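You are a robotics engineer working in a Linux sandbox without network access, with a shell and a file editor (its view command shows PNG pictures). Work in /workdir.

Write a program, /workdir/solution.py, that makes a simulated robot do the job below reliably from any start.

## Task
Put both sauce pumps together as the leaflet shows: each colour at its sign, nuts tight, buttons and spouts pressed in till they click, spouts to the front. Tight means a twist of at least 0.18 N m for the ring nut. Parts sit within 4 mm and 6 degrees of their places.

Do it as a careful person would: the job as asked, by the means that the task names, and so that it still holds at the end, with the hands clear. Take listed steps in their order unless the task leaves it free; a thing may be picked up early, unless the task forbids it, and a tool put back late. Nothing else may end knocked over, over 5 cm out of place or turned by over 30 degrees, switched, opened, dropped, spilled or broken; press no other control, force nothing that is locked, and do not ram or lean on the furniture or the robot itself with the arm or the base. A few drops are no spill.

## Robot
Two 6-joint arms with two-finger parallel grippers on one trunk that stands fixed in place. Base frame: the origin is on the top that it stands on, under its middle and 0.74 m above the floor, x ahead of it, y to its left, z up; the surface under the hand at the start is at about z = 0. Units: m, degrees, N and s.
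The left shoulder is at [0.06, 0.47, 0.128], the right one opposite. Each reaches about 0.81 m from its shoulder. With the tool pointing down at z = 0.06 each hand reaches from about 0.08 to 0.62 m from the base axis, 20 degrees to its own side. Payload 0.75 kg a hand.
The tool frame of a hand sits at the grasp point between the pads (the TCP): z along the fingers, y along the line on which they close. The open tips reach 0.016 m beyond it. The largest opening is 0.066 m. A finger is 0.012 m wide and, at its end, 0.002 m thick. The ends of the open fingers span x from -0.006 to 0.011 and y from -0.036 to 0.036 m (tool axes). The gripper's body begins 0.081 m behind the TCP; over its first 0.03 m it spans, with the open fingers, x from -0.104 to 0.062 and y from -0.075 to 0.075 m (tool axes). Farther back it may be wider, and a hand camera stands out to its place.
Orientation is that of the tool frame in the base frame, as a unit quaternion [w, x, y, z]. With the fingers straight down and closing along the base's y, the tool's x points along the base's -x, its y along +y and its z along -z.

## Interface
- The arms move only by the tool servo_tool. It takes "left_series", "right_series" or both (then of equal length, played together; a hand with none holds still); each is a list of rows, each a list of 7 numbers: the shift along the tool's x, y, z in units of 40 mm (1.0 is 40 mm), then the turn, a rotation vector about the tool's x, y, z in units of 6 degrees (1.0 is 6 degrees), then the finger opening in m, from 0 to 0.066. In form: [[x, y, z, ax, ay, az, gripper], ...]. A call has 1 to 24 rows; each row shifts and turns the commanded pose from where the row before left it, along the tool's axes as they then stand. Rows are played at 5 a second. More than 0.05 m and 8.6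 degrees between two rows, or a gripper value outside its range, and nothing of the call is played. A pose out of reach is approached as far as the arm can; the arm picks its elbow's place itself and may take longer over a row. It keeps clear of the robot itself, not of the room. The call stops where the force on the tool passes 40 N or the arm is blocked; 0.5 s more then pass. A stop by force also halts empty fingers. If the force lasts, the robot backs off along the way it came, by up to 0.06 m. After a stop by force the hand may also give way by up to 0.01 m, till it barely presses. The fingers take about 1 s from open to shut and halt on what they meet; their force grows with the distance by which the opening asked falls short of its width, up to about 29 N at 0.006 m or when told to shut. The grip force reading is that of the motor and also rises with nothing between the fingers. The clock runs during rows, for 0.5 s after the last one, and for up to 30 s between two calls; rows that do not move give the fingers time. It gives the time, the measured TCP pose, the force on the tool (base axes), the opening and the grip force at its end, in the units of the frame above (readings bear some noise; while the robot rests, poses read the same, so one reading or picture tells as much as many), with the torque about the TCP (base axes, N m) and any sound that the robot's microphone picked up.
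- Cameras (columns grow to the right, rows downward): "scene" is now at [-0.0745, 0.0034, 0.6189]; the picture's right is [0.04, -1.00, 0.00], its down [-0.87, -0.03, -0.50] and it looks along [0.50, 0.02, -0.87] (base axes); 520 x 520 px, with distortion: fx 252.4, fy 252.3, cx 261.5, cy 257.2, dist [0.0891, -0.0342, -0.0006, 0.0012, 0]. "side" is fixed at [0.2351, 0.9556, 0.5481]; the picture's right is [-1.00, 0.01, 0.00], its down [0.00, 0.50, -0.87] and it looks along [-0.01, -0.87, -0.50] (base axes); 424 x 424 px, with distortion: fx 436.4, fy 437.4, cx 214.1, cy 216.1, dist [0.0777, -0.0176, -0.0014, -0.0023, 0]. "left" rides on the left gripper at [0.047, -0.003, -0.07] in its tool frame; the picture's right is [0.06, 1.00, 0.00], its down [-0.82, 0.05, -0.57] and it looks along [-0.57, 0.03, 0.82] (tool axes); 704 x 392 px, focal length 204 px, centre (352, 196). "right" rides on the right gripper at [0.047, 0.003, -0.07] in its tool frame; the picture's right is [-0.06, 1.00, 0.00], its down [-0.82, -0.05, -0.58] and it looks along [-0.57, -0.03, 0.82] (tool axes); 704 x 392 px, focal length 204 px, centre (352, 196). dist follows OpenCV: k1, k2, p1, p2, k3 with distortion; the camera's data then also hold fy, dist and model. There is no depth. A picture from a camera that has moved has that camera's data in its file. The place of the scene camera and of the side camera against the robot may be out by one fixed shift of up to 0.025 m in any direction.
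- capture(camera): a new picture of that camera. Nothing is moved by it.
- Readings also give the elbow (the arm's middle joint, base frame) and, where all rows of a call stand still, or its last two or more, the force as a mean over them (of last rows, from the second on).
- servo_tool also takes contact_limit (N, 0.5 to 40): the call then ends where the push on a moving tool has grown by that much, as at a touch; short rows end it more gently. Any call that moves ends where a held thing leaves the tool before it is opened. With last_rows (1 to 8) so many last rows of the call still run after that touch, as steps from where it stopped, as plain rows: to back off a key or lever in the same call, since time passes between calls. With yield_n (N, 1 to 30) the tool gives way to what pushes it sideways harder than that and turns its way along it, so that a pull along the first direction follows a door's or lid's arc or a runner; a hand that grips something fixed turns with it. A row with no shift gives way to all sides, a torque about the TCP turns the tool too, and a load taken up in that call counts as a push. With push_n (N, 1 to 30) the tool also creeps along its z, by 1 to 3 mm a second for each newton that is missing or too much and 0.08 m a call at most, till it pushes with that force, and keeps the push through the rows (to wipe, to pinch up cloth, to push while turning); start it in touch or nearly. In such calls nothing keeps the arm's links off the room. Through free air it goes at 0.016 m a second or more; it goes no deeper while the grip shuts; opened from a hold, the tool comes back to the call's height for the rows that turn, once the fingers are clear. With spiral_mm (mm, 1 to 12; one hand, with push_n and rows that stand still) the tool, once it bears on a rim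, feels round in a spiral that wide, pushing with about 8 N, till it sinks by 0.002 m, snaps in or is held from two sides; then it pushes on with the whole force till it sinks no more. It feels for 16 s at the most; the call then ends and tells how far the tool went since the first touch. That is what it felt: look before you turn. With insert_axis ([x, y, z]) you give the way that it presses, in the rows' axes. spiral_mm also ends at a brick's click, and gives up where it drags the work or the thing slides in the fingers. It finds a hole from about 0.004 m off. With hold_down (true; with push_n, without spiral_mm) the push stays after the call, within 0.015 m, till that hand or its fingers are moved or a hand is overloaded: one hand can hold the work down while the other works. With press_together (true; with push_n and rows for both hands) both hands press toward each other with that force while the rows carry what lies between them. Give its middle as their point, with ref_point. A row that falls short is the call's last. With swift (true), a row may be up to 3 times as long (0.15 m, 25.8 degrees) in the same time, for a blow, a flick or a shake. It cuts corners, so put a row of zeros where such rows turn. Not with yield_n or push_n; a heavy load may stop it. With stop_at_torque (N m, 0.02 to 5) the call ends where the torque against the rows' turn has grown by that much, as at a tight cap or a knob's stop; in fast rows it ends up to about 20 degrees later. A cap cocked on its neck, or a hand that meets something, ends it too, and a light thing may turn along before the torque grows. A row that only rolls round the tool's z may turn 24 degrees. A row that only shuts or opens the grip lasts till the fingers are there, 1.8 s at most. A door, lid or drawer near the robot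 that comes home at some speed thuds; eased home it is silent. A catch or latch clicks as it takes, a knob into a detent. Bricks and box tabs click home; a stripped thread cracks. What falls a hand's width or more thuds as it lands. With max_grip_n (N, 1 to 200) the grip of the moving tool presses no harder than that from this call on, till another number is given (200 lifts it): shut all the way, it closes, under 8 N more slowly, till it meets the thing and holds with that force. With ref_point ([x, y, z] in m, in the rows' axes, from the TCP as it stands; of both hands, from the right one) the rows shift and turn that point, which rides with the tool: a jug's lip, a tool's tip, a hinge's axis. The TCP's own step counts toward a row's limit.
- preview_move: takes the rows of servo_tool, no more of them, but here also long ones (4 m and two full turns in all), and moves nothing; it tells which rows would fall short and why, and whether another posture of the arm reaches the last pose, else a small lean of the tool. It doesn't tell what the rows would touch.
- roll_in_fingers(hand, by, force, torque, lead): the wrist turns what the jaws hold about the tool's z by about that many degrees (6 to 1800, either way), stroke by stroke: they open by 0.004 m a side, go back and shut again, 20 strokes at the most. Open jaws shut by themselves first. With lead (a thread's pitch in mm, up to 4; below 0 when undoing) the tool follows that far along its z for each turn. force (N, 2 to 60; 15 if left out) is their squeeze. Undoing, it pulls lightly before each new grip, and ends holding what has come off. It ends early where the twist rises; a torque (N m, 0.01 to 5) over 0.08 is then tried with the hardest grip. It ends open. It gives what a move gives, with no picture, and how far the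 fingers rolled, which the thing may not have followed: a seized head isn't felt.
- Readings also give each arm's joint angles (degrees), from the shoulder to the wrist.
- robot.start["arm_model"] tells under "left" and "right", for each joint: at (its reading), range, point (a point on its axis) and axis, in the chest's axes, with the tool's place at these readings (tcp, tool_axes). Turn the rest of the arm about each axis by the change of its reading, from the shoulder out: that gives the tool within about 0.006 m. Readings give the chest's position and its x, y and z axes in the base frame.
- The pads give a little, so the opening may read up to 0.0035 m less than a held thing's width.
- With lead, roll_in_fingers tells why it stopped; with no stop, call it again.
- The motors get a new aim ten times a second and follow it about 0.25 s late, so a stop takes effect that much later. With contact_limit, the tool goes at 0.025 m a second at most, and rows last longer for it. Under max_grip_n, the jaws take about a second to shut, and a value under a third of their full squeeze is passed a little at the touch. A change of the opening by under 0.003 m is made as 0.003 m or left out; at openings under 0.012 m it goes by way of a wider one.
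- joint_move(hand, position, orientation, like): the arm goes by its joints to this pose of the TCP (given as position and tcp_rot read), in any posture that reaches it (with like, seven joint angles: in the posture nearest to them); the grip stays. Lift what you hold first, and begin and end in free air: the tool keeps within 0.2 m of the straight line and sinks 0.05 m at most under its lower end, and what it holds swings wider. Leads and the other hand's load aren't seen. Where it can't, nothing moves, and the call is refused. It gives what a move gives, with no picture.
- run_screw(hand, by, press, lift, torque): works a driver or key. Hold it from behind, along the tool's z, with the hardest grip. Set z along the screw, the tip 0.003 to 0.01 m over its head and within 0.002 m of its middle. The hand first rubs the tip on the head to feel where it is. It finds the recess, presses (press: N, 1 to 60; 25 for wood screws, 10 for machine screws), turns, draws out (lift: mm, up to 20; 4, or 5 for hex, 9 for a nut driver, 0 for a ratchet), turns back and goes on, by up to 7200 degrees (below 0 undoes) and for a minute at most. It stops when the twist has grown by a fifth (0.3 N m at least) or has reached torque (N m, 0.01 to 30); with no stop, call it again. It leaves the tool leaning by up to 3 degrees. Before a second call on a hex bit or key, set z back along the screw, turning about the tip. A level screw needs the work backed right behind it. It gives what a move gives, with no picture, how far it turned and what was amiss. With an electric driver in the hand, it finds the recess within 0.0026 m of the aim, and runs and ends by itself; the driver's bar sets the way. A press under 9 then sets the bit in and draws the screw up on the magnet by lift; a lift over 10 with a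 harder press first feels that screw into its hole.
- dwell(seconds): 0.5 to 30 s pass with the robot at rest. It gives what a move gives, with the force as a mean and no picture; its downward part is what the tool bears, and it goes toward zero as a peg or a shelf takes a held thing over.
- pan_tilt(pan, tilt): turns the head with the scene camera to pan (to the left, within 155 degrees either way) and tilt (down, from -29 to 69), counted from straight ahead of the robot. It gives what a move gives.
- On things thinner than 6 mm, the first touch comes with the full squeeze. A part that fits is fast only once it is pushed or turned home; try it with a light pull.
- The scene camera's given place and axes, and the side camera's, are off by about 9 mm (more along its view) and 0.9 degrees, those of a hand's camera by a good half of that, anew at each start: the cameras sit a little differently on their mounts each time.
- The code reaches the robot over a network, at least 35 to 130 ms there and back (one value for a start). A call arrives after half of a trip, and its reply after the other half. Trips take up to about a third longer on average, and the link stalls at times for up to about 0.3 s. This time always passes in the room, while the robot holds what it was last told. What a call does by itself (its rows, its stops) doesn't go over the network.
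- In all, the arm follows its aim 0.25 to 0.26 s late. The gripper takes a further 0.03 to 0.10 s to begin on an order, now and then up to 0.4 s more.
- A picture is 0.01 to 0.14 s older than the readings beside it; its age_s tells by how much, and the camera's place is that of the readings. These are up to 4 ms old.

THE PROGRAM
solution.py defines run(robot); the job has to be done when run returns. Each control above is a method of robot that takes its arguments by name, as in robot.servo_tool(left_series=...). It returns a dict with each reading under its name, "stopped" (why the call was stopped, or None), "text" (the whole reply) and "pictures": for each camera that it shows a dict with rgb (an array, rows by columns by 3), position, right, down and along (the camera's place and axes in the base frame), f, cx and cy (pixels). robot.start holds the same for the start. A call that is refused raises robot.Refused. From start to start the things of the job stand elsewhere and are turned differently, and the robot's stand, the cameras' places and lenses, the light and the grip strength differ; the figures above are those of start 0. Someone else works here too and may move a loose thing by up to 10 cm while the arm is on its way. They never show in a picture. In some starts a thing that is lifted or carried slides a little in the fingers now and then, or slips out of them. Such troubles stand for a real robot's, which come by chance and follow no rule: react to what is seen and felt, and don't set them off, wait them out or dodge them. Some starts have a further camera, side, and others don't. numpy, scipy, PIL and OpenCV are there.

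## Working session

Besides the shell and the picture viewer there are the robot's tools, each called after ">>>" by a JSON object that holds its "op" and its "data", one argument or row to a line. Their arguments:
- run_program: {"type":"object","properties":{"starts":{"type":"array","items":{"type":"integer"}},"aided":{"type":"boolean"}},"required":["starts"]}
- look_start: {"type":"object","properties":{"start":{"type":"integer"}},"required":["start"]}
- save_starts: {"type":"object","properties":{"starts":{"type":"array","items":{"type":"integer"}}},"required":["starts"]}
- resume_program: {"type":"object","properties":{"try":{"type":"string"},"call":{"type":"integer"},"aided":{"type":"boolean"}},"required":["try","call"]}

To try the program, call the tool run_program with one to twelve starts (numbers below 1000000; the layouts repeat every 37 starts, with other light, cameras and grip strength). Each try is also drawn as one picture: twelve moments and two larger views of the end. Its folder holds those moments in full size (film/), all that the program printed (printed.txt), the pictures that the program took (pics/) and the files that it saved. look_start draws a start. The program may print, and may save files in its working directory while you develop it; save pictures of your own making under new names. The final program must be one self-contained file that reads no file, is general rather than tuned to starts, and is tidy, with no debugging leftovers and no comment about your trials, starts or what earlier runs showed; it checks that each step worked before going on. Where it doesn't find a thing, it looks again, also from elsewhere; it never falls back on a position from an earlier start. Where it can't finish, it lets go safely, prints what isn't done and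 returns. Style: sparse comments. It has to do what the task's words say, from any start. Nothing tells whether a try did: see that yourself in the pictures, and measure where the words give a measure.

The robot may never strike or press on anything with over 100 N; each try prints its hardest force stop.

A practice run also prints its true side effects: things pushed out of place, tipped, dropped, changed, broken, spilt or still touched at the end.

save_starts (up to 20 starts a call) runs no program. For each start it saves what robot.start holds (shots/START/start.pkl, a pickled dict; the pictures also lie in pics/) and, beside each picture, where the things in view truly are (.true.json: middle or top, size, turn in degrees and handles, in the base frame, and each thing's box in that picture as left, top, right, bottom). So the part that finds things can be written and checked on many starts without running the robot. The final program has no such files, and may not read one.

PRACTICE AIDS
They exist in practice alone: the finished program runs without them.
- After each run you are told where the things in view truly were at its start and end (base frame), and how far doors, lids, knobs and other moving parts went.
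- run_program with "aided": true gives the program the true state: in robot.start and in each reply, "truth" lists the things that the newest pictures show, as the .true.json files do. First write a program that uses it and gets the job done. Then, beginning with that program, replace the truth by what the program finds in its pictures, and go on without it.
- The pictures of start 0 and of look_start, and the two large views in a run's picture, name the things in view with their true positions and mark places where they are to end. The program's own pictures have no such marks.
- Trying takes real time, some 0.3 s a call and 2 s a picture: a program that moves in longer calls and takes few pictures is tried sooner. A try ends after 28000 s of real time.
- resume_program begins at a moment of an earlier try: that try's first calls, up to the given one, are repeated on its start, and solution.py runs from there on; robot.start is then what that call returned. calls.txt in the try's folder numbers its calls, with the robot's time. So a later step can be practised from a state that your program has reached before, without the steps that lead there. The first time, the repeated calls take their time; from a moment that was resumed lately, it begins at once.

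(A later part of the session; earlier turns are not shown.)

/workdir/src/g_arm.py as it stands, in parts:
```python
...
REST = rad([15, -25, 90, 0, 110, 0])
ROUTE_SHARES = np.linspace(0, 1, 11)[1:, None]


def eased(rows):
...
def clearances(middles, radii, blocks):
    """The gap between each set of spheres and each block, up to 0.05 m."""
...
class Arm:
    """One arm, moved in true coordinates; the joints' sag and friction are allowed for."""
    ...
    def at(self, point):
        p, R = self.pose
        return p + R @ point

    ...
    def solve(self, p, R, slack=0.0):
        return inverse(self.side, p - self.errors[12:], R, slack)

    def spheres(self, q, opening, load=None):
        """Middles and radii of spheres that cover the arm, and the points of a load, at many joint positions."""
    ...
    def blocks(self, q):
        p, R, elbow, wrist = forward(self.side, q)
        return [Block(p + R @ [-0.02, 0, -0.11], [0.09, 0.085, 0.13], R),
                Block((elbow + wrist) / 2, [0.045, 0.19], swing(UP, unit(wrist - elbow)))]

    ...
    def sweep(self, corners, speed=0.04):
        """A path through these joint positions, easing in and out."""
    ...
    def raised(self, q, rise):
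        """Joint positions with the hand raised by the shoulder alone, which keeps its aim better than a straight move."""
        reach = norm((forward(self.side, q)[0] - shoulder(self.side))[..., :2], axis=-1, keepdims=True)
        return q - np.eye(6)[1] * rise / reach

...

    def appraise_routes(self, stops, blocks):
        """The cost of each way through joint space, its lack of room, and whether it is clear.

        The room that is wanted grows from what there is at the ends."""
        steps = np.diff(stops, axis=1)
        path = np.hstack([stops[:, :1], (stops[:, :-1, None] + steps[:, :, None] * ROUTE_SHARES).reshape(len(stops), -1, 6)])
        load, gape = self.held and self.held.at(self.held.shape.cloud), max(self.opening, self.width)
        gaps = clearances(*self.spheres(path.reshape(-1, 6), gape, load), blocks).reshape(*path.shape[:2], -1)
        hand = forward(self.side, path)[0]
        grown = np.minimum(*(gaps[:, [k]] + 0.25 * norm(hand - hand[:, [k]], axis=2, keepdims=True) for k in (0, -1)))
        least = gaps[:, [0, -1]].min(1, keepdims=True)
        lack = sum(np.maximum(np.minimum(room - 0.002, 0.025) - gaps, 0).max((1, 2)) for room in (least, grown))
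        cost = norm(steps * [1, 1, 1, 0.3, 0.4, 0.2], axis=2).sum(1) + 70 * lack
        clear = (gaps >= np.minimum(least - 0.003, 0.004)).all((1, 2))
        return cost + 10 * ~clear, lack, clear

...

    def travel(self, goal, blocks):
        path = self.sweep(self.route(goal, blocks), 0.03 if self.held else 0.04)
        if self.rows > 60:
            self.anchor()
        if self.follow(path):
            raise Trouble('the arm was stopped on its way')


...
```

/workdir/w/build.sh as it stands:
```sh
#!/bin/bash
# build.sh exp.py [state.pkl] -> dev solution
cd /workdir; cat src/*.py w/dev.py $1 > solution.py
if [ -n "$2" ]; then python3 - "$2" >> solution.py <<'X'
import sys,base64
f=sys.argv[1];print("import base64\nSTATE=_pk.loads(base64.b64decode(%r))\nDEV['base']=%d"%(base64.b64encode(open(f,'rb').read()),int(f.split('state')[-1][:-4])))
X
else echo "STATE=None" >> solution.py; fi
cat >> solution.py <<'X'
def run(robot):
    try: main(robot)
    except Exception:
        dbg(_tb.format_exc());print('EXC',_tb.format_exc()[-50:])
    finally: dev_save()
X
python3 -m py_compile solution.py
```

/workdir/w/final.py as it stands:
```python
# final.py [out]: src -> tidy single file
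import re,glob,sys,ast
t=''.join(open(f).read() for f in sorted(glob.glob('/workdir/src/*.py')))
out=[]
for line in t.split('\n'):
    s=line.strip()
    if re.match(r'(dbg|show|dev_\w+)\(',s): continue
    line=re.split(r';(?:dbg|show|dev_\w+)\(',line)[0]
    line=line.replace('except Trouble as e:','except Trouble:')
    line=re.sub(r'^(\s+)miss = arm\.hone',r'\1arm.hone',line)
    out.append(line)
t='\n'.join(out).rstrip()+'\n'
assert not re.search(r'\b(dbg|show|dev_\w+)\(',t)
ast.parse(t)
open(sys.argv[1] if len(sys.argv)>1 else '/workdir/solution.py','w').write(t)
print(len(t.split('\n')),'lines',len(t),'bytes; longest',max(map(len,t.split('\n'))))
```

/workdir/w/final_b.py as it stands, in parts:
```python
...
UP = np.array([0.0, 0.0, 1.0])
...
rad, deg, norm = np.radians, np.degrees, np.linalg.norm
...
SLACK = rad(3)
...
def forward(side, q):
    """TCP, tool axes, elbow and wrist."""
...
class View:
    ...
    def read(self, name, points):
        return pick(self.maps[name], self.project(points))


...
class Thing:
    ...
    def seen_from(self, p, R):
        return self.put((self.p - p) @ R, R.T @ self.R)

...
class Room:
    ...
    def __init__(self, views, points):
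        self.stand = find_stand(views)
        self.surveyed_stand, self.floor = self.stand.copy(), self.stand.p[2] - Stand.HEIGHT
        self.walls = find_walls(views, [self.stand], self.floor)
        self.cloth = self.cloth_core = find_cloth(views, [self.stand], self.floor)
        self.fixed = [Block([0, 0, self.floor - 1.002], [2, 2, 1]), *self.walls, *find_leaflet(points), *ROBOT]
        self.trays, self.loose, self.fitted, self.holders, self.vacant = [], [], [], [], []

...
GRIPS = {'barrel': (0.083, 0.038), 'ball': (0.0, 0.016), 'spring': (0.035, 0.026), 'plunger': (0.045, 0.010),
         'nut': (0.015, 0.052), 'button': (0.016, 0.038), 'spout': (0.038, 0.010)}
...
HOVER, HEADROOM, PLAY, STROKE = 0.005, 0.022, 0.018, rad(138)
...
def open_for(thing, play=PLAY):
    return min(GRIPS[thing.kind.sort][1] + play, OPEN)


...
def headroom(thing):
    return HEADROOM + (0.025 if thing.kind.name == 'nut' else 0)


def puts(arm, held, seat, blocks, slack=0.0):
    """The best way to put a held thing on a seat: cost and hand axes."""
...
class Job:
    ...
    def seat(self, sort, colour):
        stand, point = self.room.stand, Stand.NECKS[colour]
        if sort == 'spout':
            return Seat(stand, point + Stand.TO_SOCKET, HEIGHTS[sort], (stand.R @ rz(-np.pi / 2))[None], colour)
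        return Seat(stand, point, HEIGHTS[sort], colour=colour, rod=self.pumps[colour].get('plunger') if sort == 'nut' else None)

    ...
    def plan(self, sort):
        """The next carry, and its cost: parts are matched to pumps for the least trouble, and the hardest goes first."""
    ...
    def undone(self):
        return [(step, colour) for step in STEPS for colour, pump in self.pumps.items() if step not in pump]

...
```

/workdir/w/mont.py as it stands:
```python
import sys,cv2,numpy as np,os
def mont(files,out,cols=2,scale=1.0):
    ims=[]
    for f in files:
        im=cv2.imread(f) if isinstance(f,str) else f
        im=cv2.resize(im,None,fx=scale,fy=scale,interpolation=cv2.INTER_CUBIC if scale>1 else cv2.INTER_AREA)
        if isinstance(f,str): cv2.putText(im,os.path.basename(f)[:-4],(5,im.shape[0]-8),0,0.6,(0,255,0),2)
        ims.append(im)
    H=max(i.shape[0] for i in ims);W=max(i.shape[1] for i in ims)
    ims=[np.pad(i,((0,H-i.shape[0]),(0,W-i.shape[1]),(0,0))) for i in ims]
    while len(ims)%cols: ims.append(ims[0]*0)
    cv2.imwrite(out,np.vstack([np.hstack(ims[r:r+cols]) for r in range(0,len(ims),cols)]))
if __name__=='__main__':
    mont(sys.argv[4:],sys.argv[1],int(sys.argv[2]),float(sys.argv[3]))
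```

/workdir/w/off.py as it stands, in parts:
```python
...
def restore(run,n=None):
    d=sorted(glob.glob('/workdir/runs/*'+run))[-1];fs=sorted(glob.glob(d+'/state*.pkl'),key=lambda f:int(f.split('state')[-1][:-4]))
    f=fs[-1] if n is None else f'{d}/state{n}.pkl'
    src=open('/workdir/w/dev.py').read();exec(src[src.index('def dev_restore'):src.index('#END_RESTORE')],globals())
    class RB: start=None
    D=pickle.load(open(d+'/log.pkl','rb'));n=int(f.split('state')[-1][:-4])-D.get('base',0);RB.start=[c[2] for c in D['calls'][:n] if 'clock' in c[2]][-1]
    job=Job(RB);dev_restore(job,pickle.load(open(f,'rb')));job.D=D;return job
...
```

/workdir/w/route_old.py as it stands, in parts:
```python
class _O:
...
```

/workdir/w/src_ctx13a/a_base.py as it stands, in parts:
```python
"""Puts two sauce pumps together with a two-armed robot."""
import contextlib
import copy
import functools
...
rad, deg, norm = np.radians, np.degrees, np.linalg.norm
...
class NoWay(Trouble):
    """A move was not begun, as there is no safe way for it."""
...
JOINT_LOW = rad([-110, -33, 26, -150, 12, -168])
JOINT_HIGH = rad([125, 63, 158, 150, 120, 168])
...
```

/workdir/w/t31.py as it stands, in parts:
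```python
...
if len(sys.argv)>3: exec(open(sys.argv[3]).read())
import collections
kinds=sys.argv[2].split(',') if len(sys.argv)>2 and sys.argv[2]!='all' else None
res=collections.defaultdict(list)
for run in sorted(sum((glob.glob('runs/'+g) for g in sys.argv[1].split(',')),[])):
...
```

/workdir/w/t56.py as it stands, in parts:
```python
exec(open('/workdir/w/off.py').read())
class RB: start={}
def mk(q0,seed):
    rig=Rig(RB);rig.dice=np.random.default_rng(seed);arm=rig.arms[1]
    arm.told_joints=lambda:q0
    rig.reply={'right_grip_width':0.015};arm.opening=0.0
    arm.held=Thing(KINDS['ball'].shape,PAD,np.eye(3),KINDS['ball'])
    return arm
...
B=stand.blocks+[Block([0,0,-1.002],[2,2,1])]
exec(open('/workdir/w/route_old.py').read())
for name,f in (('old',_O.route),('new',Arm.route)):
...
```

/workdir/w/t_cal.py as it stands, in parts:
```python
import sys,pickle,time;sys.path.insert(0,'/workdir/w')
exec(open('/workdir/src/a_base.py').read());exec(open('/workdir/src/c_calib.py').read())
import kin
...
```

```bash
cd /workdir; export OMP_NUM_THREADS=1; cat > w/t57.py <<'X'
exec(open('/workdir/w/off.py').read())
exec(open('/workdir/w/route_old.py').read())
def dbg(*a): pass
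rows={'old':[],'new':[]}
runs=sorted(glob.glob('/workdir/runs/034_start*'))+sorted(glob.glob('/workdir/runs/041_start*'))
runs=runs[int(sys.argv[1])::2]
for d in runs:
    ns=sorted(int(f.split('state')[-1][:-4]) for f in glob.glob(d+'/state*.pkl'))
    for n in ns[0::3]:
        try: job=restore(os.path.basename(d),n)
        except Exception as e: print('skip',d,n,repr(e)[:60]);break
        room=job.room
        if not hasattr(room,'cloth_core'): room.cloth_core=room.cloth
        left=job.undone()
        if not left or left[0][0]=='twist' or any(a.held for a in job.arms): continue
        try: thing,cost,p,R,arm,seat=job.plan(left[0][0])
        except Exception as e: print('noplan',repr(e)[:80]);continue
        if not np.isfinite(cost): continue
        q_now=arm.q;pre=arm.raised(arm.solve(p+0.04*UP,R),0.025);up=arm.solve(p+0.04*UP,R)
        held=thing.seen_from(p,R)
        c,R2=puts(arm,held,seat,job.blocks(arm,thing),SLACK)
        over=arm.raised(arm.solve(seat.entry+HOVER*UP-R2@held.p,R2,SLACK),headroom(held))
        for a,b,h,B in ((q_now,pre,None,job.blocks(arm)),(up,over,held,job.blocks(arm,thing))):
            arm.told_joints=lambda a=a:a-arm.errors[:6]
            arm.held=h;arm.opening=open_for(thing) if h is None else 0.0
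            job.rig.reply=dict(job.rig.reply);job.rig.reply[arm.name+'_grip_width']=arm.opening if h is None else GRIPS[thing.kind.sort][1]
            for name,f in (('old',_O.route),('new',Arm.route)):
                t=time.time()
                try: cs=f(arm,b,B)
                except NoWay: rows[name].append([np.nan]*6);continue
                t=time.time()-t
                path=arm.sweep(cs,0.004);g=clearances(*arm.spheres(path,max(arm.opening,arm.width),h and h.at(h.shape.cloud)),B).min(1)
                P=forward(arm.side,path)[0];dd=np.minimum(norm(P-P[0],axis=1),norm(P-P[-1],axis=1))
                rows[name].append([t,len(arm.sweep(cs,0.035)),g.min()*1000,np.r_[g[dd>0.02],0.05].min()*1000,np.r_[g[dd>0.05],0.05].min()*1000,P[:,2].max()*1000])
        arm.held=None
for k,r in rows.items():
    r=np.array(r);print(k,len(r),'noway',np.isnan(r[:,0]).sum());print(np.nanpercentile(r,[0,5,25,50,75,95,100],axis=0))
X
(timeout 560 python3 w/t57.py 0 > w/o0.txt 2>&1 &) ; timeout 560 python3 w/t57.py 1 > w/o1.txt 2>&1; sleep 15; tail -22 w/o0.txt w/o1.txt
```

```text
tail: option used in invalid context -- 2
```

```bash
cd /workdir; tail -n 18 w/o0.txt; tail -n 18 w/o1.txt
```

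```text
old 76 noway 0
[[  0.01   8.    12.54  18.95  22.19 194.72]
 [  0.01   9.    17.67  23.01  23.59 198.5 ]
 [  0.01  11.    24.79  27.27  29.78 241.19]
 [  0.06  13.    25.84  32.65  38.56 283.85]
 [  0.14  17.    41.86  50.    50.   352.2 ]
 [  0.21  28.5   49.42  50.    50.   353.44]
 [  0.41  45.    50.    50.    50.   356.4 ]]
new 76 noway 0
[[  0.     8.    12.45  22.65  23.97 195.03]
 [  0.01   9.    17.73  24.88  25.77 206.43]
 [  0.01  11.    25.16  27.92  31.61 240.28]
 [  0.13  13.5   25.88  34.24  48.35 283.07]
 [  0.17  17.    41.86  50.    50.   352.21]
 [  0.3   28.25  49.42  50.    50.   353.57]
 [  0.5   46.    50.    50.    50.   421.3 ]]
noplan ValueError('max() iterable argument is empty')
old 62 noway 0
[[  0.01   9.     6.77  16.11  21.88 127.14]
 [  0.01  10.    16.55  21.89  23.67 205.19]
 [  0.01  11.    23.73  25.28  27.13 237.43]
 [  0.1   13.    25.48  32.4   48.52 290.28]
 [  0.14  17.    39.9   50.    50.   352.  ]
 [  0.18  26.9   49.29  50.    50.   353.62]
 [  0.29  44.    50.    50.    50.   354.6 ]]
new 62 noway 0
[[  0.01   9.     7.11  20.96  23.63 103.35]
 [  0.01  10.    16.29  22.4   25.27 201.31]
 [  0.01  11.    24.96  26.26  29.87 246.7 ]
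 [  0.13  13.    25.64  34.7   45.28 288.07]
 [  0.17  16.75  39.9   50.    50.   352.09]
 [  0.32  26.9   49.29  50.    50.   353.9 ]
 [  0.53  44.    50.    50.    50.   372.02]]
```

```bash
cd /workdir; export OMP_NUM_THREADS=1; python3 - <<'X'
s=open('src/g_arm.py').read()
a=s.index("    def appraise_routes(self, stops, blocks):");b=s.index("    def travel(self, goal, blocks):")
new='''    def best_route(self, stops, blocks):
        """The best of these ways through joint space. The room that is wanted grows from what there is at the ends."""
        steps = np.diff(stops, axis=1)
        path = np.hstack([stops[:, :1], (stops[:, :-1, None] + steps[:, :, None] * ROUTE_SHARES).reshape(len(stops), -1, 6)])
        load, gape = self.held and self.held.at(self.held.shape.cloud), max(self.opening, self.width)
        gaps = clearances(*self.spheres(path.reshape(-1, 6), gape, load), blocks).reshape(*path.shape[:2], -1)
        hand, least = forward(self.side, path)[0], gaps[:, [0, -1]].min(1, keepdims=True)
        grown = np.minimum(*(gaps[:, [k]] + 0.25 * norm(hand - hand[:, [k]], axis=2, keepdims=True) for k in (0, -1)))
        lack = sum(np.maximum(np.minimum(room - 0.002, 0.025) - gaps, 0).max((1, 2)) for room in (least, grown))
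        blocked = (gaps < np.minimum(least - 0.003, 0.004)).any((1, 2))
        cost = norm(steps * [1, 1, 1, 0.3, 0.4, 0.2], axis=2).sum(1) + 70 * lack + 10 * blocked
        return Route(*(values[cost.argmin()] for values in (cost, lack, blocked, stops)))

    def route(self, goal, blocks):
        """Corners of a clear way through joint space: ever wider arcs are tried, then small changes of the best."""
        start, dice = self.q, self.rig.dice
        best = self.best_route(np.linspace(start, goal, 4)[None], blocks)
        for spread in (0.5, 1, 1, 2, 2, 0, 0, 0):
            if best.lack < 0.005 and not best.blocked:
                break
            stops = np.tile(best.stops, (24, 1, 1))
            if spread:
                arcs = rad(dice.normal([0, -10, -4, 0, 6, 0], [5, 6, 9, 8, 9, 4], (24, 1, 6)) * dice.uniform(0.3, 1.3, (24, 2, 1)))
                corners = start + (goal - start) * np.sort(dice.choice([0, 0.1, 0.5, 0.9, 1], (24, 2, 1)), 1) + spread * arcs
            else:
                corners = stops[:, 1:3] + rad(dice.normal(0, 3, (24, 2, 6)))
            stops[:, 1:3] = np.clip(corners, JOINT_LOW, JOINT_HIGH)
            best = min(best, self.best_route(stops, blocks), key=lambda way: way.cost)
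        if best.blocked:
            raise NoWay('no clear way')
        return best.stops[1:]

'''
s=s[:a]+new+s[b:]
s=s.replace("ROUTE_SHARES = np.linspace(0, 1, 11)[1:, None]\n","ROUTE_SHARES = np.linspace(0, 1, 11)[1:, None]\nRoute = collections.namedtuple('Route', 'cost lack blocked stops')\n")
open('src/g_arm.py','w').write(s)
s=open('src/a_base.py').read().replace("import contextlib\n","import collections\nimport contextlib\n");open('src/a_base.py','w').write(s)
X
python3 w/t56.py; cat w/e_8.py; cat w/sum.sh
```

```text
[ 0.34 -0.24  0.05] [0.338, -0.243, 0.048] 28.4164019819266
[ 0.31 -0.05  0.19] [0.309, -0.048, 0.188] 2.3308762193206833
noway
noway
old 0.07 s min [15.   -3.04 -3.04 -3.04  4.53] med [17.    3.65  5.19  8.03 15.99] max [29.    4.19 16.82 30.88 32.32]
new 0.13 s min [15.    3.18  3.66 10.23 20.4 ] med [21.5   3.87 10.29 21.46 32.  ] max [26.    4.49 23.18 49.96 50.  ]


def main(robot):
    job=Job(robot)
    rng=np.random.default_rng(int(np.asarray(robot.start['pictures']['left']['rgb'],int).sum()) if not STATE else 1)
    plan={s:(0 if rng.random()<0.25 else rng.uniform(.15,.8)) for s in DROPS(rng)}
    dbg('PLAN',plan)
    _go=Job.go
    def go(self,arm,q):
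        if arm.held and arm.held.kind.sort in plan and np.isfinite(q).all():
            if np.abs(self.other(arm).q-REST).max()>0.15: self.other(arm).travel(REST,self.room.blocks()+arm.blocks(arm.q))
            when=plan.pop(arm.held.kind.sort);path=arm.sweep(arm.route(q,self.blocks(arm)),0.03);k=int(when*len(path))
            if k: arm.play([arm.command(x,0) for x in path[:k]])
            dbg('FORCED DROP',arm.held.kind.name,self.in_room(arm).p)
            arm.servo([[0.]*6+[min(arm.width+0.008,0.066)]]*3);arm.servo([[0.]*7]*3)
            arm.aim,arm.rows=arm.told_pose(),np.inf
            raise Trouble('forced')
        return _go(self,arm,q)
    Job.go=go
    _plan=Job.plan;seen=set()
    def planner(self,sort):
        out=_plan(self,sort)
        if lying(out[0]) and sort not in seen and out[1]<18:
            seen.add(sort);thing=out[0];best,bar=None,9
            for arm,angle in itertools.product(self.arms,rad([40,-40])):
                turned=thing.turned(rz(angle),grip_point(thing))
                if gap(turned.at(thing.shape.cloud)+0.006*UP,self.room.blocks(thing)).min()>0.001:
                    for cost,p,R in takes(arm,turned,self.blocks(arm),2*PLAY):
                        if cost<bar: best,bar=(arm,thing,p,R,angle),cost
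            if best:
                dbg('FORCED SQUARE',bar);self.square(*best);dbg('SQUARED',dev_error(self,thing));out=_plan(self,sort)
        return out
    Job.plan=planner
    if STATE: dev_restore(job,STATE)
    else: job.survey();dbg('SURVEY',{k:job.room.missing(KINDS[k]) for k in WANTED if job.room.missing(KINDS[k])},' '.join('%s%d'%(t.kind.sort[:3],t.score*100) for t in job.room.loose));dev_state(job)
    job.work();job.finish()
    dbg('DONE',job.rig.reply['clock'],job.undone());print('UNDONE',job.undone()[:1])
DROPS=lambda rng:[rng.choice(['spring','plunger','barrel']),'spout']
#!/bin/bash
# sum.sh 028 -> notable lines of each try
cd /workdir; for d in runs/$1_start*; do echo "== $d"; grep -hE "TROUBLE|MOVED|BLOCKED|STOP |LOOKED|DETOUR|hidden|Traceback|Error|DONE|MEM|SURVEY" $d/dbg.txt | grep -v "torque" | cut -c1-${2:-150}; echo "seated:" $(grep -h "seated" $d/dbg.txt | sed -E 's/.*seated (red |yellow )?([a-z]{3})[a-z]* ([0-9.]+).*/\2\3/'); echo "stand min:" $(grep -h "stand moved" $d/dbg.txt | sed -E 's/.*score ([0-9.]+) n ([0-9]+)/\1,\2/' | sort | head -4) "seeks" $(grep -c SEEK $d/dbg.txt); done
```

```bash
cd /workdir; python3 - <<'X'
s=open('w/e_8.py').read()
a=s.index("    _plan=Job.plan;seen=set()");b=s.index("    if STATE: dev_restore")
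s=s[:a]+s[b:]
s=s.replace("DROPS=lambda rng:[rng.choice(['spring','plunger','barrel']),'spout']","DROPS=lambda rng:[rng.choice(['spring','plunger','barrel']),rng.choice(['ball','nut','button'])]")
open('w/e_9.py','w').write(s)
X
bash w/build.sh w/e_9.py
```

```text
(no output)
```

>>> {"op": "run_program", "data": {
  "starts": [136,104,48,150,155,160,165],
  "aided": true
}}

```text
start 136: the program ran to its end; ended at 1940 s after 911 calls; force stops 0; side effects: none; picture: runs/048_start136/film.png
truly, at the start (base frame, m): sauce stand middle [0.297, -0.107, 0.071], turned -88.0 degrees; pump barrel middle [0.293, 0.163, 0.054], turned -70.0 degrees; valve ball middle [0.197, 0.095, 0.016], turned 13.0 degrees; pump spring middle [0.376, 0.148, 0.033], turned 7.0 degrees; red plunger middle [0.323, -0.467, 0.04], turned 45.0 degrees; pump barrel middle [0.381, -0.357, 0.054], turned -99.0 degrees; pump spring middle [0.351, -0.412, 0.033], turned -102.0 degrees; yellow plunger middle [0.338, 0.259, 0.04], turned -171.0 degrees; ring nut middle [0.211, 0.255, 0.022], turned 9.0 degrees; red pump button middle [0.237, 0.165, 0.022], turned -86.0 degrees; spout middle [0.337, 0.086, 0.044], turned -86.0 degrees; ring nut middle [0.255, -0.351, 0.022], turned -99.0 degrees; yellow pump button middle [0.243, -0.427, 0.022], turned -99.0 degrees; spout middle [0.323, -0.526, 0.044], turned -99.0 degrees; grey parts tray middle [0.292, 0.171, 0.015], turned -86.0 degrees; yellow t-shirt middle [0.518, -0.133, 0.038], its own corners (two of the hem, then the upper outer ends) [[0.603, -0.144, 0.002], [0.513, -0.16, 0.002], [0.5, -0.033, 0.001], [0.575, -0.208, 0.002]], the middle of its top edge [0.429, -0.073, 0.001], 17% lying open
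truly, at the end (base frame, m): sauce stand middle [0.297, -0.107, 0.071], turned -88.0 degrees; pump barrel middle [0.311, -0.046, 0.107], turned -75.0 degrees; valve ball middle [0.314, -0.166, 0.073], turned -109.0 degrees; pump spring middle [0.503, 0.011, 0.016], turned 76.0 degrees; red plunger middle [0.323, -0.467, 0.04], turned 45.0 degrees; pump barrel middle [0.314, -0.166, 0.107], turned -84.0 degrees; pump spring middle [0.351, -0.412, 0.033], turned -102.0 degrees; yellow plunger middle [0.338, 0.259, 0.04], turned -171.0 degrees; ring nut middle [0.211, 0.255, 0.022], turned 9.0 degrees; red pump button middle [0.237, 0.165, 0.022], turned -86.0 degrees; spout middle [0.337, 0.086, 0.044], turned -86.0 degrees; ring nut middle [0.255, -0.351, 0.022], turned -99.0 degrees; yellow pump button middle [0.243, -0.427, 0.022], turned -99.0 degrees; spout middle [0.323, -0.526, 0.044], turned -99.0 degrees; purple parts tray middle [0.298, -0.433, 0.015], turned -99.0 degrees; grey parts tray middle [0.292, 0.171, 0.015], turned -86.0 degrees
Trying again: forced
Trying again: the spring is not where it was
Trying again: the spring is not where it was
Trying again: the spring is not where it was
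Trying again: the spring is not where it was
Trying again: the fingers have missed the spring
Trying again: the spring is not where it was
Trying again: there is no way to bring the spring
UNDONE [('spring', 'red')]

start 104: the program ran to its end; ended at 1539 s after 826 calls; force stops 0; side effects: none; picture: runs/048_start104/film.png
truly, at the start (base frame, m): sauce stand middle [0.215, -0.036, 0.071], turned -169.0 degrees; pump barrel middle [0.415, 0.32, 0.054], turned 2.0 degrees; valve ball middle [0.462, 0.055, 0.008], turned -25.0 degrees; pump spring middle [0.305, 0.209, 0.033], turned 176.0 degrees; red plunger middle [0.519, -0.151, 0.01], turned -30.0 degrees; pump barrel middle [0.359, -0.213, 0.054], turned 132.0 degrees; valve ball middle [0.211, -0.191, 0.008], turned -79.0 degrees; pump spring middle [0.385, -0.444, 0.025], turned 112.0 degrees; yellow plunger middle [0.359, 0.294, 0.04], turned -137.0 degrees; ring nut middle [0.283, 0.357, 0.022], turned -87.0 degrees; red pump button middle [0.287, 0.28, 0.022], turned -87.0 degrees; spout middle [0.386, 0.199, 0.044], turned -87.0 degrees; ring nut middle [0.274, -0.224, 0.022], turned -104.0 degrees; yellow pump button middle [0.285, -0.312, 0.022], turned -90.0 degrees; spout middle [0.379, -0.398, 0.043], turned -90.0 degrees; grey parts tray middle [0.342, 0.285, 0.015], turned -87.0 degrees
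truly, at the end (base frame, m): sauce stand middle [0.216, -0.036, 0.071], turned -169.0 degrees; pump barrel middle [0.159, -0.062, 0.107], turned -56.0 degrees; valve ball middle [0.159, -0.062, 0.073], turned -70.0 degrees; pump spring middle [0.159, -0.061, 0.096], turned 128.0 degrees; red plunger middle [0.277, -0.039, 0.153], turned 105.0 degrees; pump barrel middle [0.278, -0.039, 0.107], turned 178.0 degrees; pump spring middle [0.277, -0.039, 0.096], turned -96.0 degrees; yellow plunger middle [0.159, -0.062, 0.153], turned 175.0 degrees; ring nut middle [0.159, -0.062, 0.143], turned -62.0 degrees; red pump button middle [0.277, -0.039, 0.188], turned -124.0 degrees; spout middle [0.26, 0.051, 0.162], turned -169.0 degrees; ring nut middle [0.277, -0.039, 0.143], turned -150.0 degrees; yellow pump button middle [0.159, -0.062, 0.188], turned -30.0 degrees; spout middle [0.142, 0.028, 0.162], turned -170.0 degrees; purple parts tray middle [0.34, -0.31, 0.015], turned -90.0 degrees; grey parts tray middle [0.342, 0.285, 0.015], turned -87.0 degrees
Trying again: forced
Trying again: forced
UNDONE []

start 48: the program ran to its end; ended at 2005 s after 1035 calls; force stops 0; side effects: none; picture: runs/048_start48/film.png
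truly, at the start (base frame, m): sauce stand middle [0.257, 0.027, 0.071], turned 81.0 degrees; pump barrel middle [0.372, 0.387, 0.054], turned -5.0 degrees; valve ball middle [0.216, 0.356, 0.008], turned 11.0 degrees; pump spring middle [0.397, 0.317, 0.033], turned -71.0 degrees; red plunger middle [0.35, -0.291, 0.04], turned -114.0 degrees; pump barrel middle [0.406, -0.291, 0.054], turned 30.0 degrees; valve ball middle [0.351, -0.185, 0.016], turned 111.0 degrees; pump spring middle [0.475, -0.255, 0.025], turned -33.0 degrees; yellow plunger middle [0.365, 0.268, 0.04], turned 169.0 degrees; ring nut middle [0.299, 0.403, 0.022], turned -97.0 degrees; red pump button middle [0.289, 0.327, 0.022], turned -97.0 degrees; spout middle [0.373, 0.23, 0.044], turned -97.0 degrees; ring nut middle [0.285, -0.185, 0.022], turned -90.0 degrees; yellow pump button middle [0.267, -0.267, 0.022], turned -150.0 degrees; spout middle [0.379, -0.348, 0.044], turned -90.0 degrees; grey parts tray middle [0.344, 0.322, 0.015], turned -97.0 degrees
truly, at the end (base frame, m): sauce stand middle [0.257, 0.027, 0.071], turned 81.0 degrees; pump barrel middle [0.251, 0.088, 0.107], turned -34.0 degrees; valve ball middle [0.251, 0.088, 0.073], turned -43.0 degrees; pump spring middle [0.25, 0.088, 0.096], turned -154.0 degrees; red plunger middle [0.233, -0.03, 0.153], turned -115.0 degrees; pump barrel middle [0.233, -0.03, 0.107], turned 59.0 degrees; valve ball middle [0.233, -0.031, 0.073], turned -42.0 degrees; pump spring middle [0.233, -0.03, 0.096], turned 29.0 degrees; yellow plunger middle [0.251, 0.088, 0.153], turned -132.0 degrees; ring nut middle [0.251, 0.088, 0.143], turned -92.0 degrees; red pump button middle [0.233, -0.03, 0.188], turned -168.0 degrees;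 spout middle [0.342, 0.075, 0.162], turned 81.0 degrees; ring nut middle [0.233, -0.03, 0.143], turned -129.0 degrees; yellow pump button middle [0.251, 0.088, 0.188], turned -68.0 degrees; spout middle [0.324, -0.044, 0.162], turned 82.0 degrees; grey parts tray middle [0.344, 0.322, 0.015], turned -97.0 degrees
Trying again: forced
Trying again: there is no way to bring the yellow plunger
Trying again: there is no way to bring the yellow plunger
Trying again: the yellow plunger is not where it was
Trying again: forced
UNDONE []

start 150: the program ran to its end; ended at 1482 s after 787 calls; force stops 0; side effects: none; picture: runs/048_start150/film.png
truly, at the start (base frame, m): sauce stand middle [0.234, -0.054, 0.071], turned 179.0 degrees; pump barrel middle [0.395, 0.227, 0.054], turned 138.0 degrees; valve ball middle [0.5, 0.361, 0.008], turned 80.0 degrees; pump spring middle [0.379, 0.094, 0.013], turned -180.0 degrees; red plunger middle [0.427, -0.324, 0.04], turned -88.0 degrees; pump barrel middle [0.361, -0.201, 0.054], turned 41.0 degrees; valve ball middle [0.368, -0.329, 0.016], turned 99.0 degrees; pump spring middle [0.304, -0.388, 0.033], turned 161.0 degrees; yellow plunger middle [0.347, 0.332, 0.04], turned 171.0 degrees; ring nut middle [0.273, 0.347, 0.022], turned 6.0 degrees; red pump button middle [0.291, 0.189, 0.022], turned -35.0 degrees; spout middle [0.379, 0.172, 0.044], turned -90.0 degrees; ring nut middle [0.284, -0.227, 0.022], turned -29.0 degrees; yellow pump button middle [0.276, -0.309, 0.022], turned -84.0 degrees; spout middle [0.379, -0.385, 0.044], turned -84.0 degrees; purple parts tray middle [0.33, -0.301, 0.015], turned -84.0 degrees
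truly, at the end (base frame, m): sauce stand middle [0.234, -0.054, 0.071], turned 179.0 degrees; pump barrel middle [0.174, -0.067, 0.107], turned 100.0 degrees; valve ball middle [0.174, -0.067, 0.073], turned 65.0 degrees; pump spring middle [0.293, -0.07, 0.096], turned -93.0 degrees; red plunger middle [0.293, -0.069, 0.153], turned -65.0 degrees; pump barrel middle [0.293, -0.069, 0.107], turned 54.0 degrees; pump spring middle [0.174, -0.067, 0.096], turned -118.0 degrees; yellow plunger middle [0.174, -0.068, 0.153], turned 117.0 degrees; ring nut middle [0.174, -0.068, 0.143], turned -167.0 degrees; red pump button middle [0.293, -0.069, 0.188], turned -42.0 degrees; spout middle [0.175, 0.024, 0.162], turned -180.0 degrees; ring nut middle [0.294, -0.069, 0.143], turned 73.0 degrees; yellow pump button middle [0.174, -0.068, 0.188], turned -39.0 degrees; spout middle [0.295, 0.023, 0.162], turned 179.0 degrees; purple parts tray middle [0.33, -0.302, 0.015], turned -84.0 degrees; grey parts tray middle [0.34, 0.26, 0.015], turned -90.0 degrees
Trying again: forced
Trying again: forced
UNDONE []

start 155: the program ran to its end; ended at 2239 s after 1197 calls; force stops 0; side effects: none; picture: runs/048_start155/film.png
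truly, at the start (base frame, m): sauce stand middle [0.246, -0.086, 0.071], turned 168.0 degrees; pump barrel middle [0.36, 0.169, 0.054], turned -109.0 degrees; valve ball middle [0.309, 0.071, 0.016], turned -126.0 degrees; pump spring middle [0.362, 0.294, 0.025], turned -71.0 degrees; red plunger middle [0.299, -0.544, 0.032], turned -14.0 degrees; pump barrel middle [0.446, -0.325, 0.054], turned 115.0 degrees; valve ball middle [0.207, -0.277, 0.008], turned -8.0 degrees; pump spring middle [0.473, -0.541, 0.025], turned -113.0 degrees; yellow plunger middle [0.421, 0.13, 0.04], turned -88.0 degrees; ring nut middle [0.292, 0.233, 0.022], turned -88.0 degrees; red pump button middle [0.296, 0.167, 0.022], turned 168.0 degrees; spout middle [0.392, 0.073, 0.044], turned -88.0 degrees; ring nut middle [0.31, -0.328, 0.022], turned -90.0 degrees; yellow pump button middle [0.31, -0.405, 0.022], turned -90.0 degrees; spout middle [0.404, -0.491, 0.044], turned -90.0 degrees; grey parts tray middle [0.35, 0.16, 0.015], turned -88.0 degrees
truly, at the end (base frame, m): sauce stand middle [0.246, -0.086, 0.071], turned 168.0 degrees; pump barrel middle [0.301, -0.113, 0.107], turned 105.0 degrees; valve ball middle [0.184, -0.088, 0.073], turned 160.0 degrees; pump spring middle [0.184, -0.088, 0.096], turned -65.0 degrees; red plunger middle [0.301, -0.113, 0.153], turned 60.0 degrees; pump barrel middle [0.184, -0.088, 0.107], turned 175.0 degrees; pump spring middle [0.301, -0.113, 0.096], turned 15.0 degrees; yellow plunger middle [0.184, -0.089, 0.153], turned -106.0 degrees; ring nut middle [0.184, -0.089, 0.143], turned 124.0 degrees; red pump button middle [0.301, -0.113, 0.188], turned -169.0 degrees; spout middle [0.203, 0.001, 0.162], turned 169.0 degrees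; ring nut middle [0.302, -0.113, 0.143], turned -116.0 degrees; yellow pump button middle [0.184, -0.089, 0.188], turned -31.0 degrees; spout middle [0.321, -0.023, 0.162], turned 168.0 degrees; purple parts tray middle [0.365, -0.404, 0.015], turned -91.0 degrees; grey parts tray middle [0.336, 0.166, 0.015], turned -93.0 degrees
Trying again: forced
Trying again: the spring is not where it was
Trying again: forced
Trying again: the red button does not go in
UNDONE []

start 160: the program ran to its end; ended at 1978 s after 995 calls; force stops 0; side effects: none; picture: runs/048_start160/film.png
truly, at the start (base frame, m): sauce stand middle [0.251, -0.07, 0.071], turned -8.0 degrees; pump barrel middle [0.412, 0.338, 0.054], turned -31.0 degrees; valve ball middle [0.226, 0.193, 0.019], turned 68.0 degrees; pump spring middle [0.322, 0.231, 0.033], turned 166.0 degrees; red plunger middle [0.475, -0.337, 0.032], turned 114.0 degrees; pump barrel middle [0.43, -0.236, 0.054], turned 98.0 degrees; pump spring middle [0.332, -0.326, 0.033], turned -129.0 degrees; yellow plunger middle [0.384, 0.262, 0.04], turned 67.0 degrees; ring nut middle [0.287, 0.354, 0.022], turned -89.0 degrees; red pump button middle [0.289, 0.277, 0.022], turned -89.0 degrees; spout middle [0.385, 0.193, 0.044], turned -89.0 degrees; ring nut middle [0.282, -0.245, 0.022], turned -92.0 degrees; yellow pump button middle [0.28, -0.322, 0.022], turned -92.0 degrees; spout middle [0.372, -0.41, 0.044], turned -92.0 degrees; purple parts tray middle [0.335, -0.321, 0.015], turned -92.0 degrees; grey parts tray middle [0.344, 0.281, 0.015], turned -89.0 degrees
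truly, at the end (base frame, m): sauce stand middle [0.251, -0.07, 0.071], turned -8.0 degrees; pump barrel middle [0.312, -0.062, 0.107], turned -112.0 degrees; valve ball middle [0.194, -0.046, 0.073], turned 68.0 degrees; pump spring middle [0.194, -0.046, 0.096], turned 151.0 degrees; red plunger middle [0.194, -0.046, 0.153], turned 174.0 degrees; pump barrel middle [0.194, -0.046, 0.107], turned 158.0 degrees; yellow plunger middle [0.313, -0.063, 0.153], turned 53.0 degrees; ring nut middle [0.194, -0.046, 0.143], turned 131.0 degrees; red pump button middle [0.194, -0.046, 0.188], turned -127.0 degrees; spout middle [0.182, -0.138, 0.162], turned -6.0 degrees; ring nut middle [0.313, -0.063, 0.143], turned -105.0 degrees; yellow pump button middle [0.313, -0.063, 0.188], turned -76.0 degrees; spout middle [0.299, -0.154, 0.162], turned -11.0 degrees; purple parts tray middle [0.335, -0.321, 0.015], turned -92.0 degrees; grey parts tray middle [0.344, 0.281, 0.015], turned -89.0 degrees; sauce pump leaflet middle [0.604, 0.377, 0.133], turned -94.0 degrees
Trying again: forced
Trying again: there is no way to bring the barrel
Trying again: there is no way to bring the barrel
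Trying again: there is no way to bring the barrel
Trying again: forced
UNDONE []

start 165: the program ran to its end; ended at 1479 s after 771 calls; force stops 0; side effects: none; picture: runs/048_start165/film.png
truly, at the start (base frame, m): sauce stand middle [0.238, 0.028, 0.071], turned -10.0 degrees; pump barrel middle [0.432, 0.31, 0.054], turned -55.0 degrees; valve ball middle [0.21, 0.363, 0.008], turned 164.0 degrees; pump spring middle [0.373, 0.222, 0.033], turned -107.0 degrees; red plunger middle [0.375, -0.312, 0.04], turned 15.0 degrees; pump barrel middle [0.503, -0.321, 0.046], turned -161.0 degrees; valve ball middle [0.311, -0.444, 0.008], turned -86.0 degrees; pump spring middle [0.413, -0.177, 0.033], turned 3.0 degrees; yellow plunger middle [0.353, 0.327, 0.04], turned -162.0 degrees; ring nut middle [0.286, 0.337, 0.022], turned -88.0 degrees; red pump button middle [0.289, 0.26, 0.022], turned -88.0 degrees; spout middle [0.386, 0.178, 0.044], turned -88.0 degrees; ring nut middle [0.294, -0.242, 0.022], turned 122.0 degrees; yellow pump button middle [0.299, -0.312, 0.022], turned -73.0 degrees; spout middle [0.414, -0.368, 0.044], turned -74.0 degrees; grey parts tray middle [0.343, 0.264, 0.015], turned -88.0 degrees
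truly, at the end (base frame, m): sauce stand middle [0.238, 0.028, 0.071], turned -10.0 degrees; pump barrel middle [0.182, 0.053, 0.107], turned -109.0 degrees; valve ball middle [0.3, 0.031, 0.073], turned 121.0 degrees; pump spring middle [0.3, 0.031, 0.096], turned -77.0 degrees; red plunger middle [0.182, 0.054, 0.153], turned -127.0 degrees; pump barrel middle [0.3, 0.031, 0.107], turned -109.0 degrees; pump spring middle [0.182, 0.053, 0.096], turned 36.0 degrees; yellow plunger middle [0.3, 0.031, 0.153], turned 158.0 degrees; ring nut middle [0.3, 0.032, 0.143], turned -139.0 degrees; red pump button middle [0.182, 0.054, 0.188], turned -118.0 degrees; spout middle [0.166, -0.037, 0.162], turned -10.0 degrees; ring nut middle [0.182, 0.054, 0.143], turned 97.0 degrees; yellow pump button middle [0.3, 0.031, 0.188], turned 24.0 degrees; spout middle [0.284, -0.059, 0.162], turned -9.0 degrees; purple parts tray middle [0.351, -0.295, 0.015], turned -73.0 degrees; grey parts tray middle [0.343, 0.264, 0.015], turned -88.0 degrees
Trying again: forced
Trying again: forced
UNDONE []
```

```bash
cd /workdir; bash w/sum.sh 048 150 | grep -v "^seated\|^stand min" | grep -v "in hand" | head -90; grep -h "FORCED" runs/048*/dbg.txt
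```

```text
== runs/048_start104
[74] SURVEY {} but70 but74 plu55 plu58 nut56 nut51 bar60 bar55 spo49 spo44 spr39 spr33 bal48 bal44
[136] TROUBLE forced 
[214] LOOKED 33 {} but62 but71 plu51(t97 [ 498. -175.   10.] ERR 0,-2,-4 t97/99) plu58 nut56 nut51 spo49 spo40 spr39 spr36 bal52 bal44
[311] DETOUR? inf 9.6
[324] TROUBLE forced 
[399] LOOKED 32 {} but72 but73 plu47(t98 [ 472. -191.   14.] ERR -2,-2,-1 t98/99) plu59 nut61 nut53 spo49 spo47
[399] DETOUR? inf 7.9
[423] DETOUR? 10.8 2.6
[826] DONE 1539.0 []
[826] MEM 377 CPU 339
== runs/048_start136
[74] SURVEY {} but69 but73 plu61 plu62 nut61 nut53 bar71 bar65 spo44 spo39 spr49 spr41 bal57 bal49
[179] TROUBLE forced 
[289] LOOKED 34 {} but73 but74 plu61 plu62 nut63 nut49 spo47 spo39 spr48 spr25(t90 [345. 600.  11.] ERR -136,593,-5 t90/90)
[291] TROUBLE the spring is not where it was 
[406] LOOKED 32 {} but71 but73 plu60 plu64 nut58 nut57 spo46 spo42 spr50 spr28(t89 [348. 585.  10.] ERR -133,577,-5 t89/90)
[408] TROUBLE the spring is not where it was 
[524] LOOKED 33 {} but73 but71 plu60 plu64 nut59 nut56 spo48 spo43 spr48 spr26(t91 [346. 594.   3.] ERR -135,587,-12 t91/90)
[524] DETOUR? inf 10.7
[526] TROUBLE the spring is not where it was 
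[617] LOOKED 33 {} but69 but74 plu59 plu63 nut60 nut56 spo47 spo44 spr44 spr18
[622] TROUBLE the spring is not where it was 
[716] LOOKED 33 {} but71 but74 plu61 plu63 nut63 nut54 spo48 spo41 spr45 spr20
[728] TROUBLE the fingers have missed the spring 
[829] LOOKED 33 {} but72 but74 plu59 plu63 nut59 nut58 spo45 spo41 spr43 spr21(t90 [556. 634.   9.] ERR 32,606,-6 t90/90)
[832] TROUBLE the spring is not where it was 
[908] LOOKED 33 {} but73 but73 plu60 plu63 nut59 nut55 spo48 spo41 spr48 spr32(t91 [233. 235.   2.] ERR -274,249,-14 t91/90)
[908] DETOUR? inf inf
[908] TROUBLE there is no way to bring the spring 
[911] DONE 1939.6 [('spring', 'red'), ('spring', 'yellow'), ('plunger', 'red'), ('plunger', 'yellow'), ('nut', 'red'), ('nut', 'yellow'), ('twist', 'r
[911] MEM 412 CPU 887
== runs/048_start150
[74] SURVEY {} but67 but77 plu58 plu50 nut59 nut55 bar71 bar61 spo54 spo40 spr48 spr27 bal62 bal36
[140] TROUBLE forced 
[218] LOOKED 33 {} but67 but77 plu58 plu44 nut56 nut54 spo54 spo42 spr47 spr26(t88 [381.  74.  12.] ERR -2,2,-1 t88/90) bal61 bal37
[258] DETOUR? inf 6.6
[275] TROUBLE forced 
[352] LOOKED 33 {} but67 but75 plu58 plu46 nut57 nut54 spo53 spo41 spr51 spr32(t91 [ 42. 120.  12.] ERR -4,-4,-3 t91/90)
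[352] DETOUR? inf 7.4
[787] DONE 1481.9 []
[787] MEM 387 CPU 425
== runs/048_start155
[82] SURVEY {} but73 but74 plu56 plu49 nut65 nut52 bar65 bar63 spo46 spo44 spr44 bal60 bal56 spr34
[99] TROUBLE forced 
[278] LOOKED 32 {} but71 but74 plu55 plu65 nut65 nut54 bar68 spo45 spo42 spr42 bal58 bal54 bar54(t87 [376. 140.  27.] ERR 0,0,1 t87/88) spr29(t14 [ 36
[399] TROUBLE the spring is not where it was 
[476] LOOKED 33 {} but74 but74 plu53 plu64 nut65 nut53 spo47 spo43 spr25
[769] TROUBLE forced 
[847] LOOKED 34 {} but63 but73 spo48 spo41
[867]   BLOCKED
[876]   BLOCKED
[885]   BLOCKED
[896]   BLOCKED
[904]   BLOCKED
[912]   BLOCKED
[920]   BLOCKED
[928]   BLOCKED
[936]   BLOCKED
[944]   BLOCKED
[953]   BLOCKED
[963]   BLOCKED
[971]   BLOCKED
[979]   BLOCKED
[981] TROUBLE the red button does not go in 
[1066] LOOKED 33 {} but60(t179 [ 204. -284.   28.] ERR 1,0,-1 t179/180) but74 spo48 spo43
[1066] DETOUR? inf 8.3
[1197] DONE 2238.8 []
[1197] MEM 399 CPU 445
== runs/048_start160
[74] SURVEY {} but77 but73 plu56 plu61 nut61 nut51 bar58 bar57 spo47 spo44 spr43 spr39 bal51 bal42
[89] TROUBLE forced 
[162] LOOKED 32 {} but75 but72 plu56 plu59 nut61 nut50 bar56 bar45(t87 [364.  29.  13.] ERR -1,-1,-1 t87/88) spo45 spo43 spr39 spr39 bal48 bal44
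[162] DETOUR? inf inf
[162] TROUBLE there is no way to bring the barrel 
[237] LOOKED 33 {} but75 but66 plu57 plu47 nut61 nut51 bar60 bar48(t87 [363.  29.  14.] ERR -1,-1,-1 t87/88) spo46 spo45 spr38 spr38 bal51 bal43
[237] DETOUR? inf inf
[237] TROUBLE there is no way to bring the barrel 
[314] LOOKED 34 {} but65 but68 plu58 plu63 nut57 nut51 bar60 bar47(t87 [364.  30.  14.] ERR -1,-1,-1 t87/88) spo46 spo44 spr40 spr36 bal44 bal43
[314] DETOUR? inf inf
[314] TROUBLE there is no way to bring the barrel 
[387] LOOKED 32 {} but76 but71 plu56 plu59 nut64 nut53 bar59 bar49(t87 [363.  29.  14.] ERR -1,-1,-1 t87/88) spo46 spo44 spr43 spr41 bal49 bal40
[387] DETOUR? 6.9 3.9
[459] TROUBLE forced 
[535] LOOKED 32 {} but65 but69 plu56 plu58 nut64 nut48 spo46 spo45 spr40 spr39 bal50 bal41
[995] DONE 1978.0 []
[995] MEM 386 CPU 357
== runs/048_start165
[74] SURVEY {} but70 but77 plu54 plu61 nut51 nut47 bar65 bar52 spo54 spo42 spr48 spr42 bal59 bal48
[134] TROUBLE forced 
[134] FORCED DROP ball [0.46 0.05 0.05]
[322] FORCED DROP red plunger [ 0.43 -0.21  0.09]
[177] FORCED DROP spring [ 0.34 -0.01  0.22]
[138] FORCED DROP ball [0.5  0.37 0.05]
[273] FORCED DROP spring [0.19 0.18 0.05]
[97] FORCED DROP barrel [0.37 0.09 0.12]
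[767] FORCED DROP red button [0.34 0.02 0.15]
[87] FORCED DROP barrel [0.38 0.08 0.2 ]
[457] FORCED DROP ball [ 0.47 -0.43  0.05]
[132] FORCED DROP ball [0.2  0.36 0.05]
[310] FORCED DROP red plunger [ 0.37 -0.25  0.09]
[222] FORCED DROP yellow plunger [0.34 0.21 0.19]
[627] FORCED DROP nut [ 0.29 -0.19  0.05]
```

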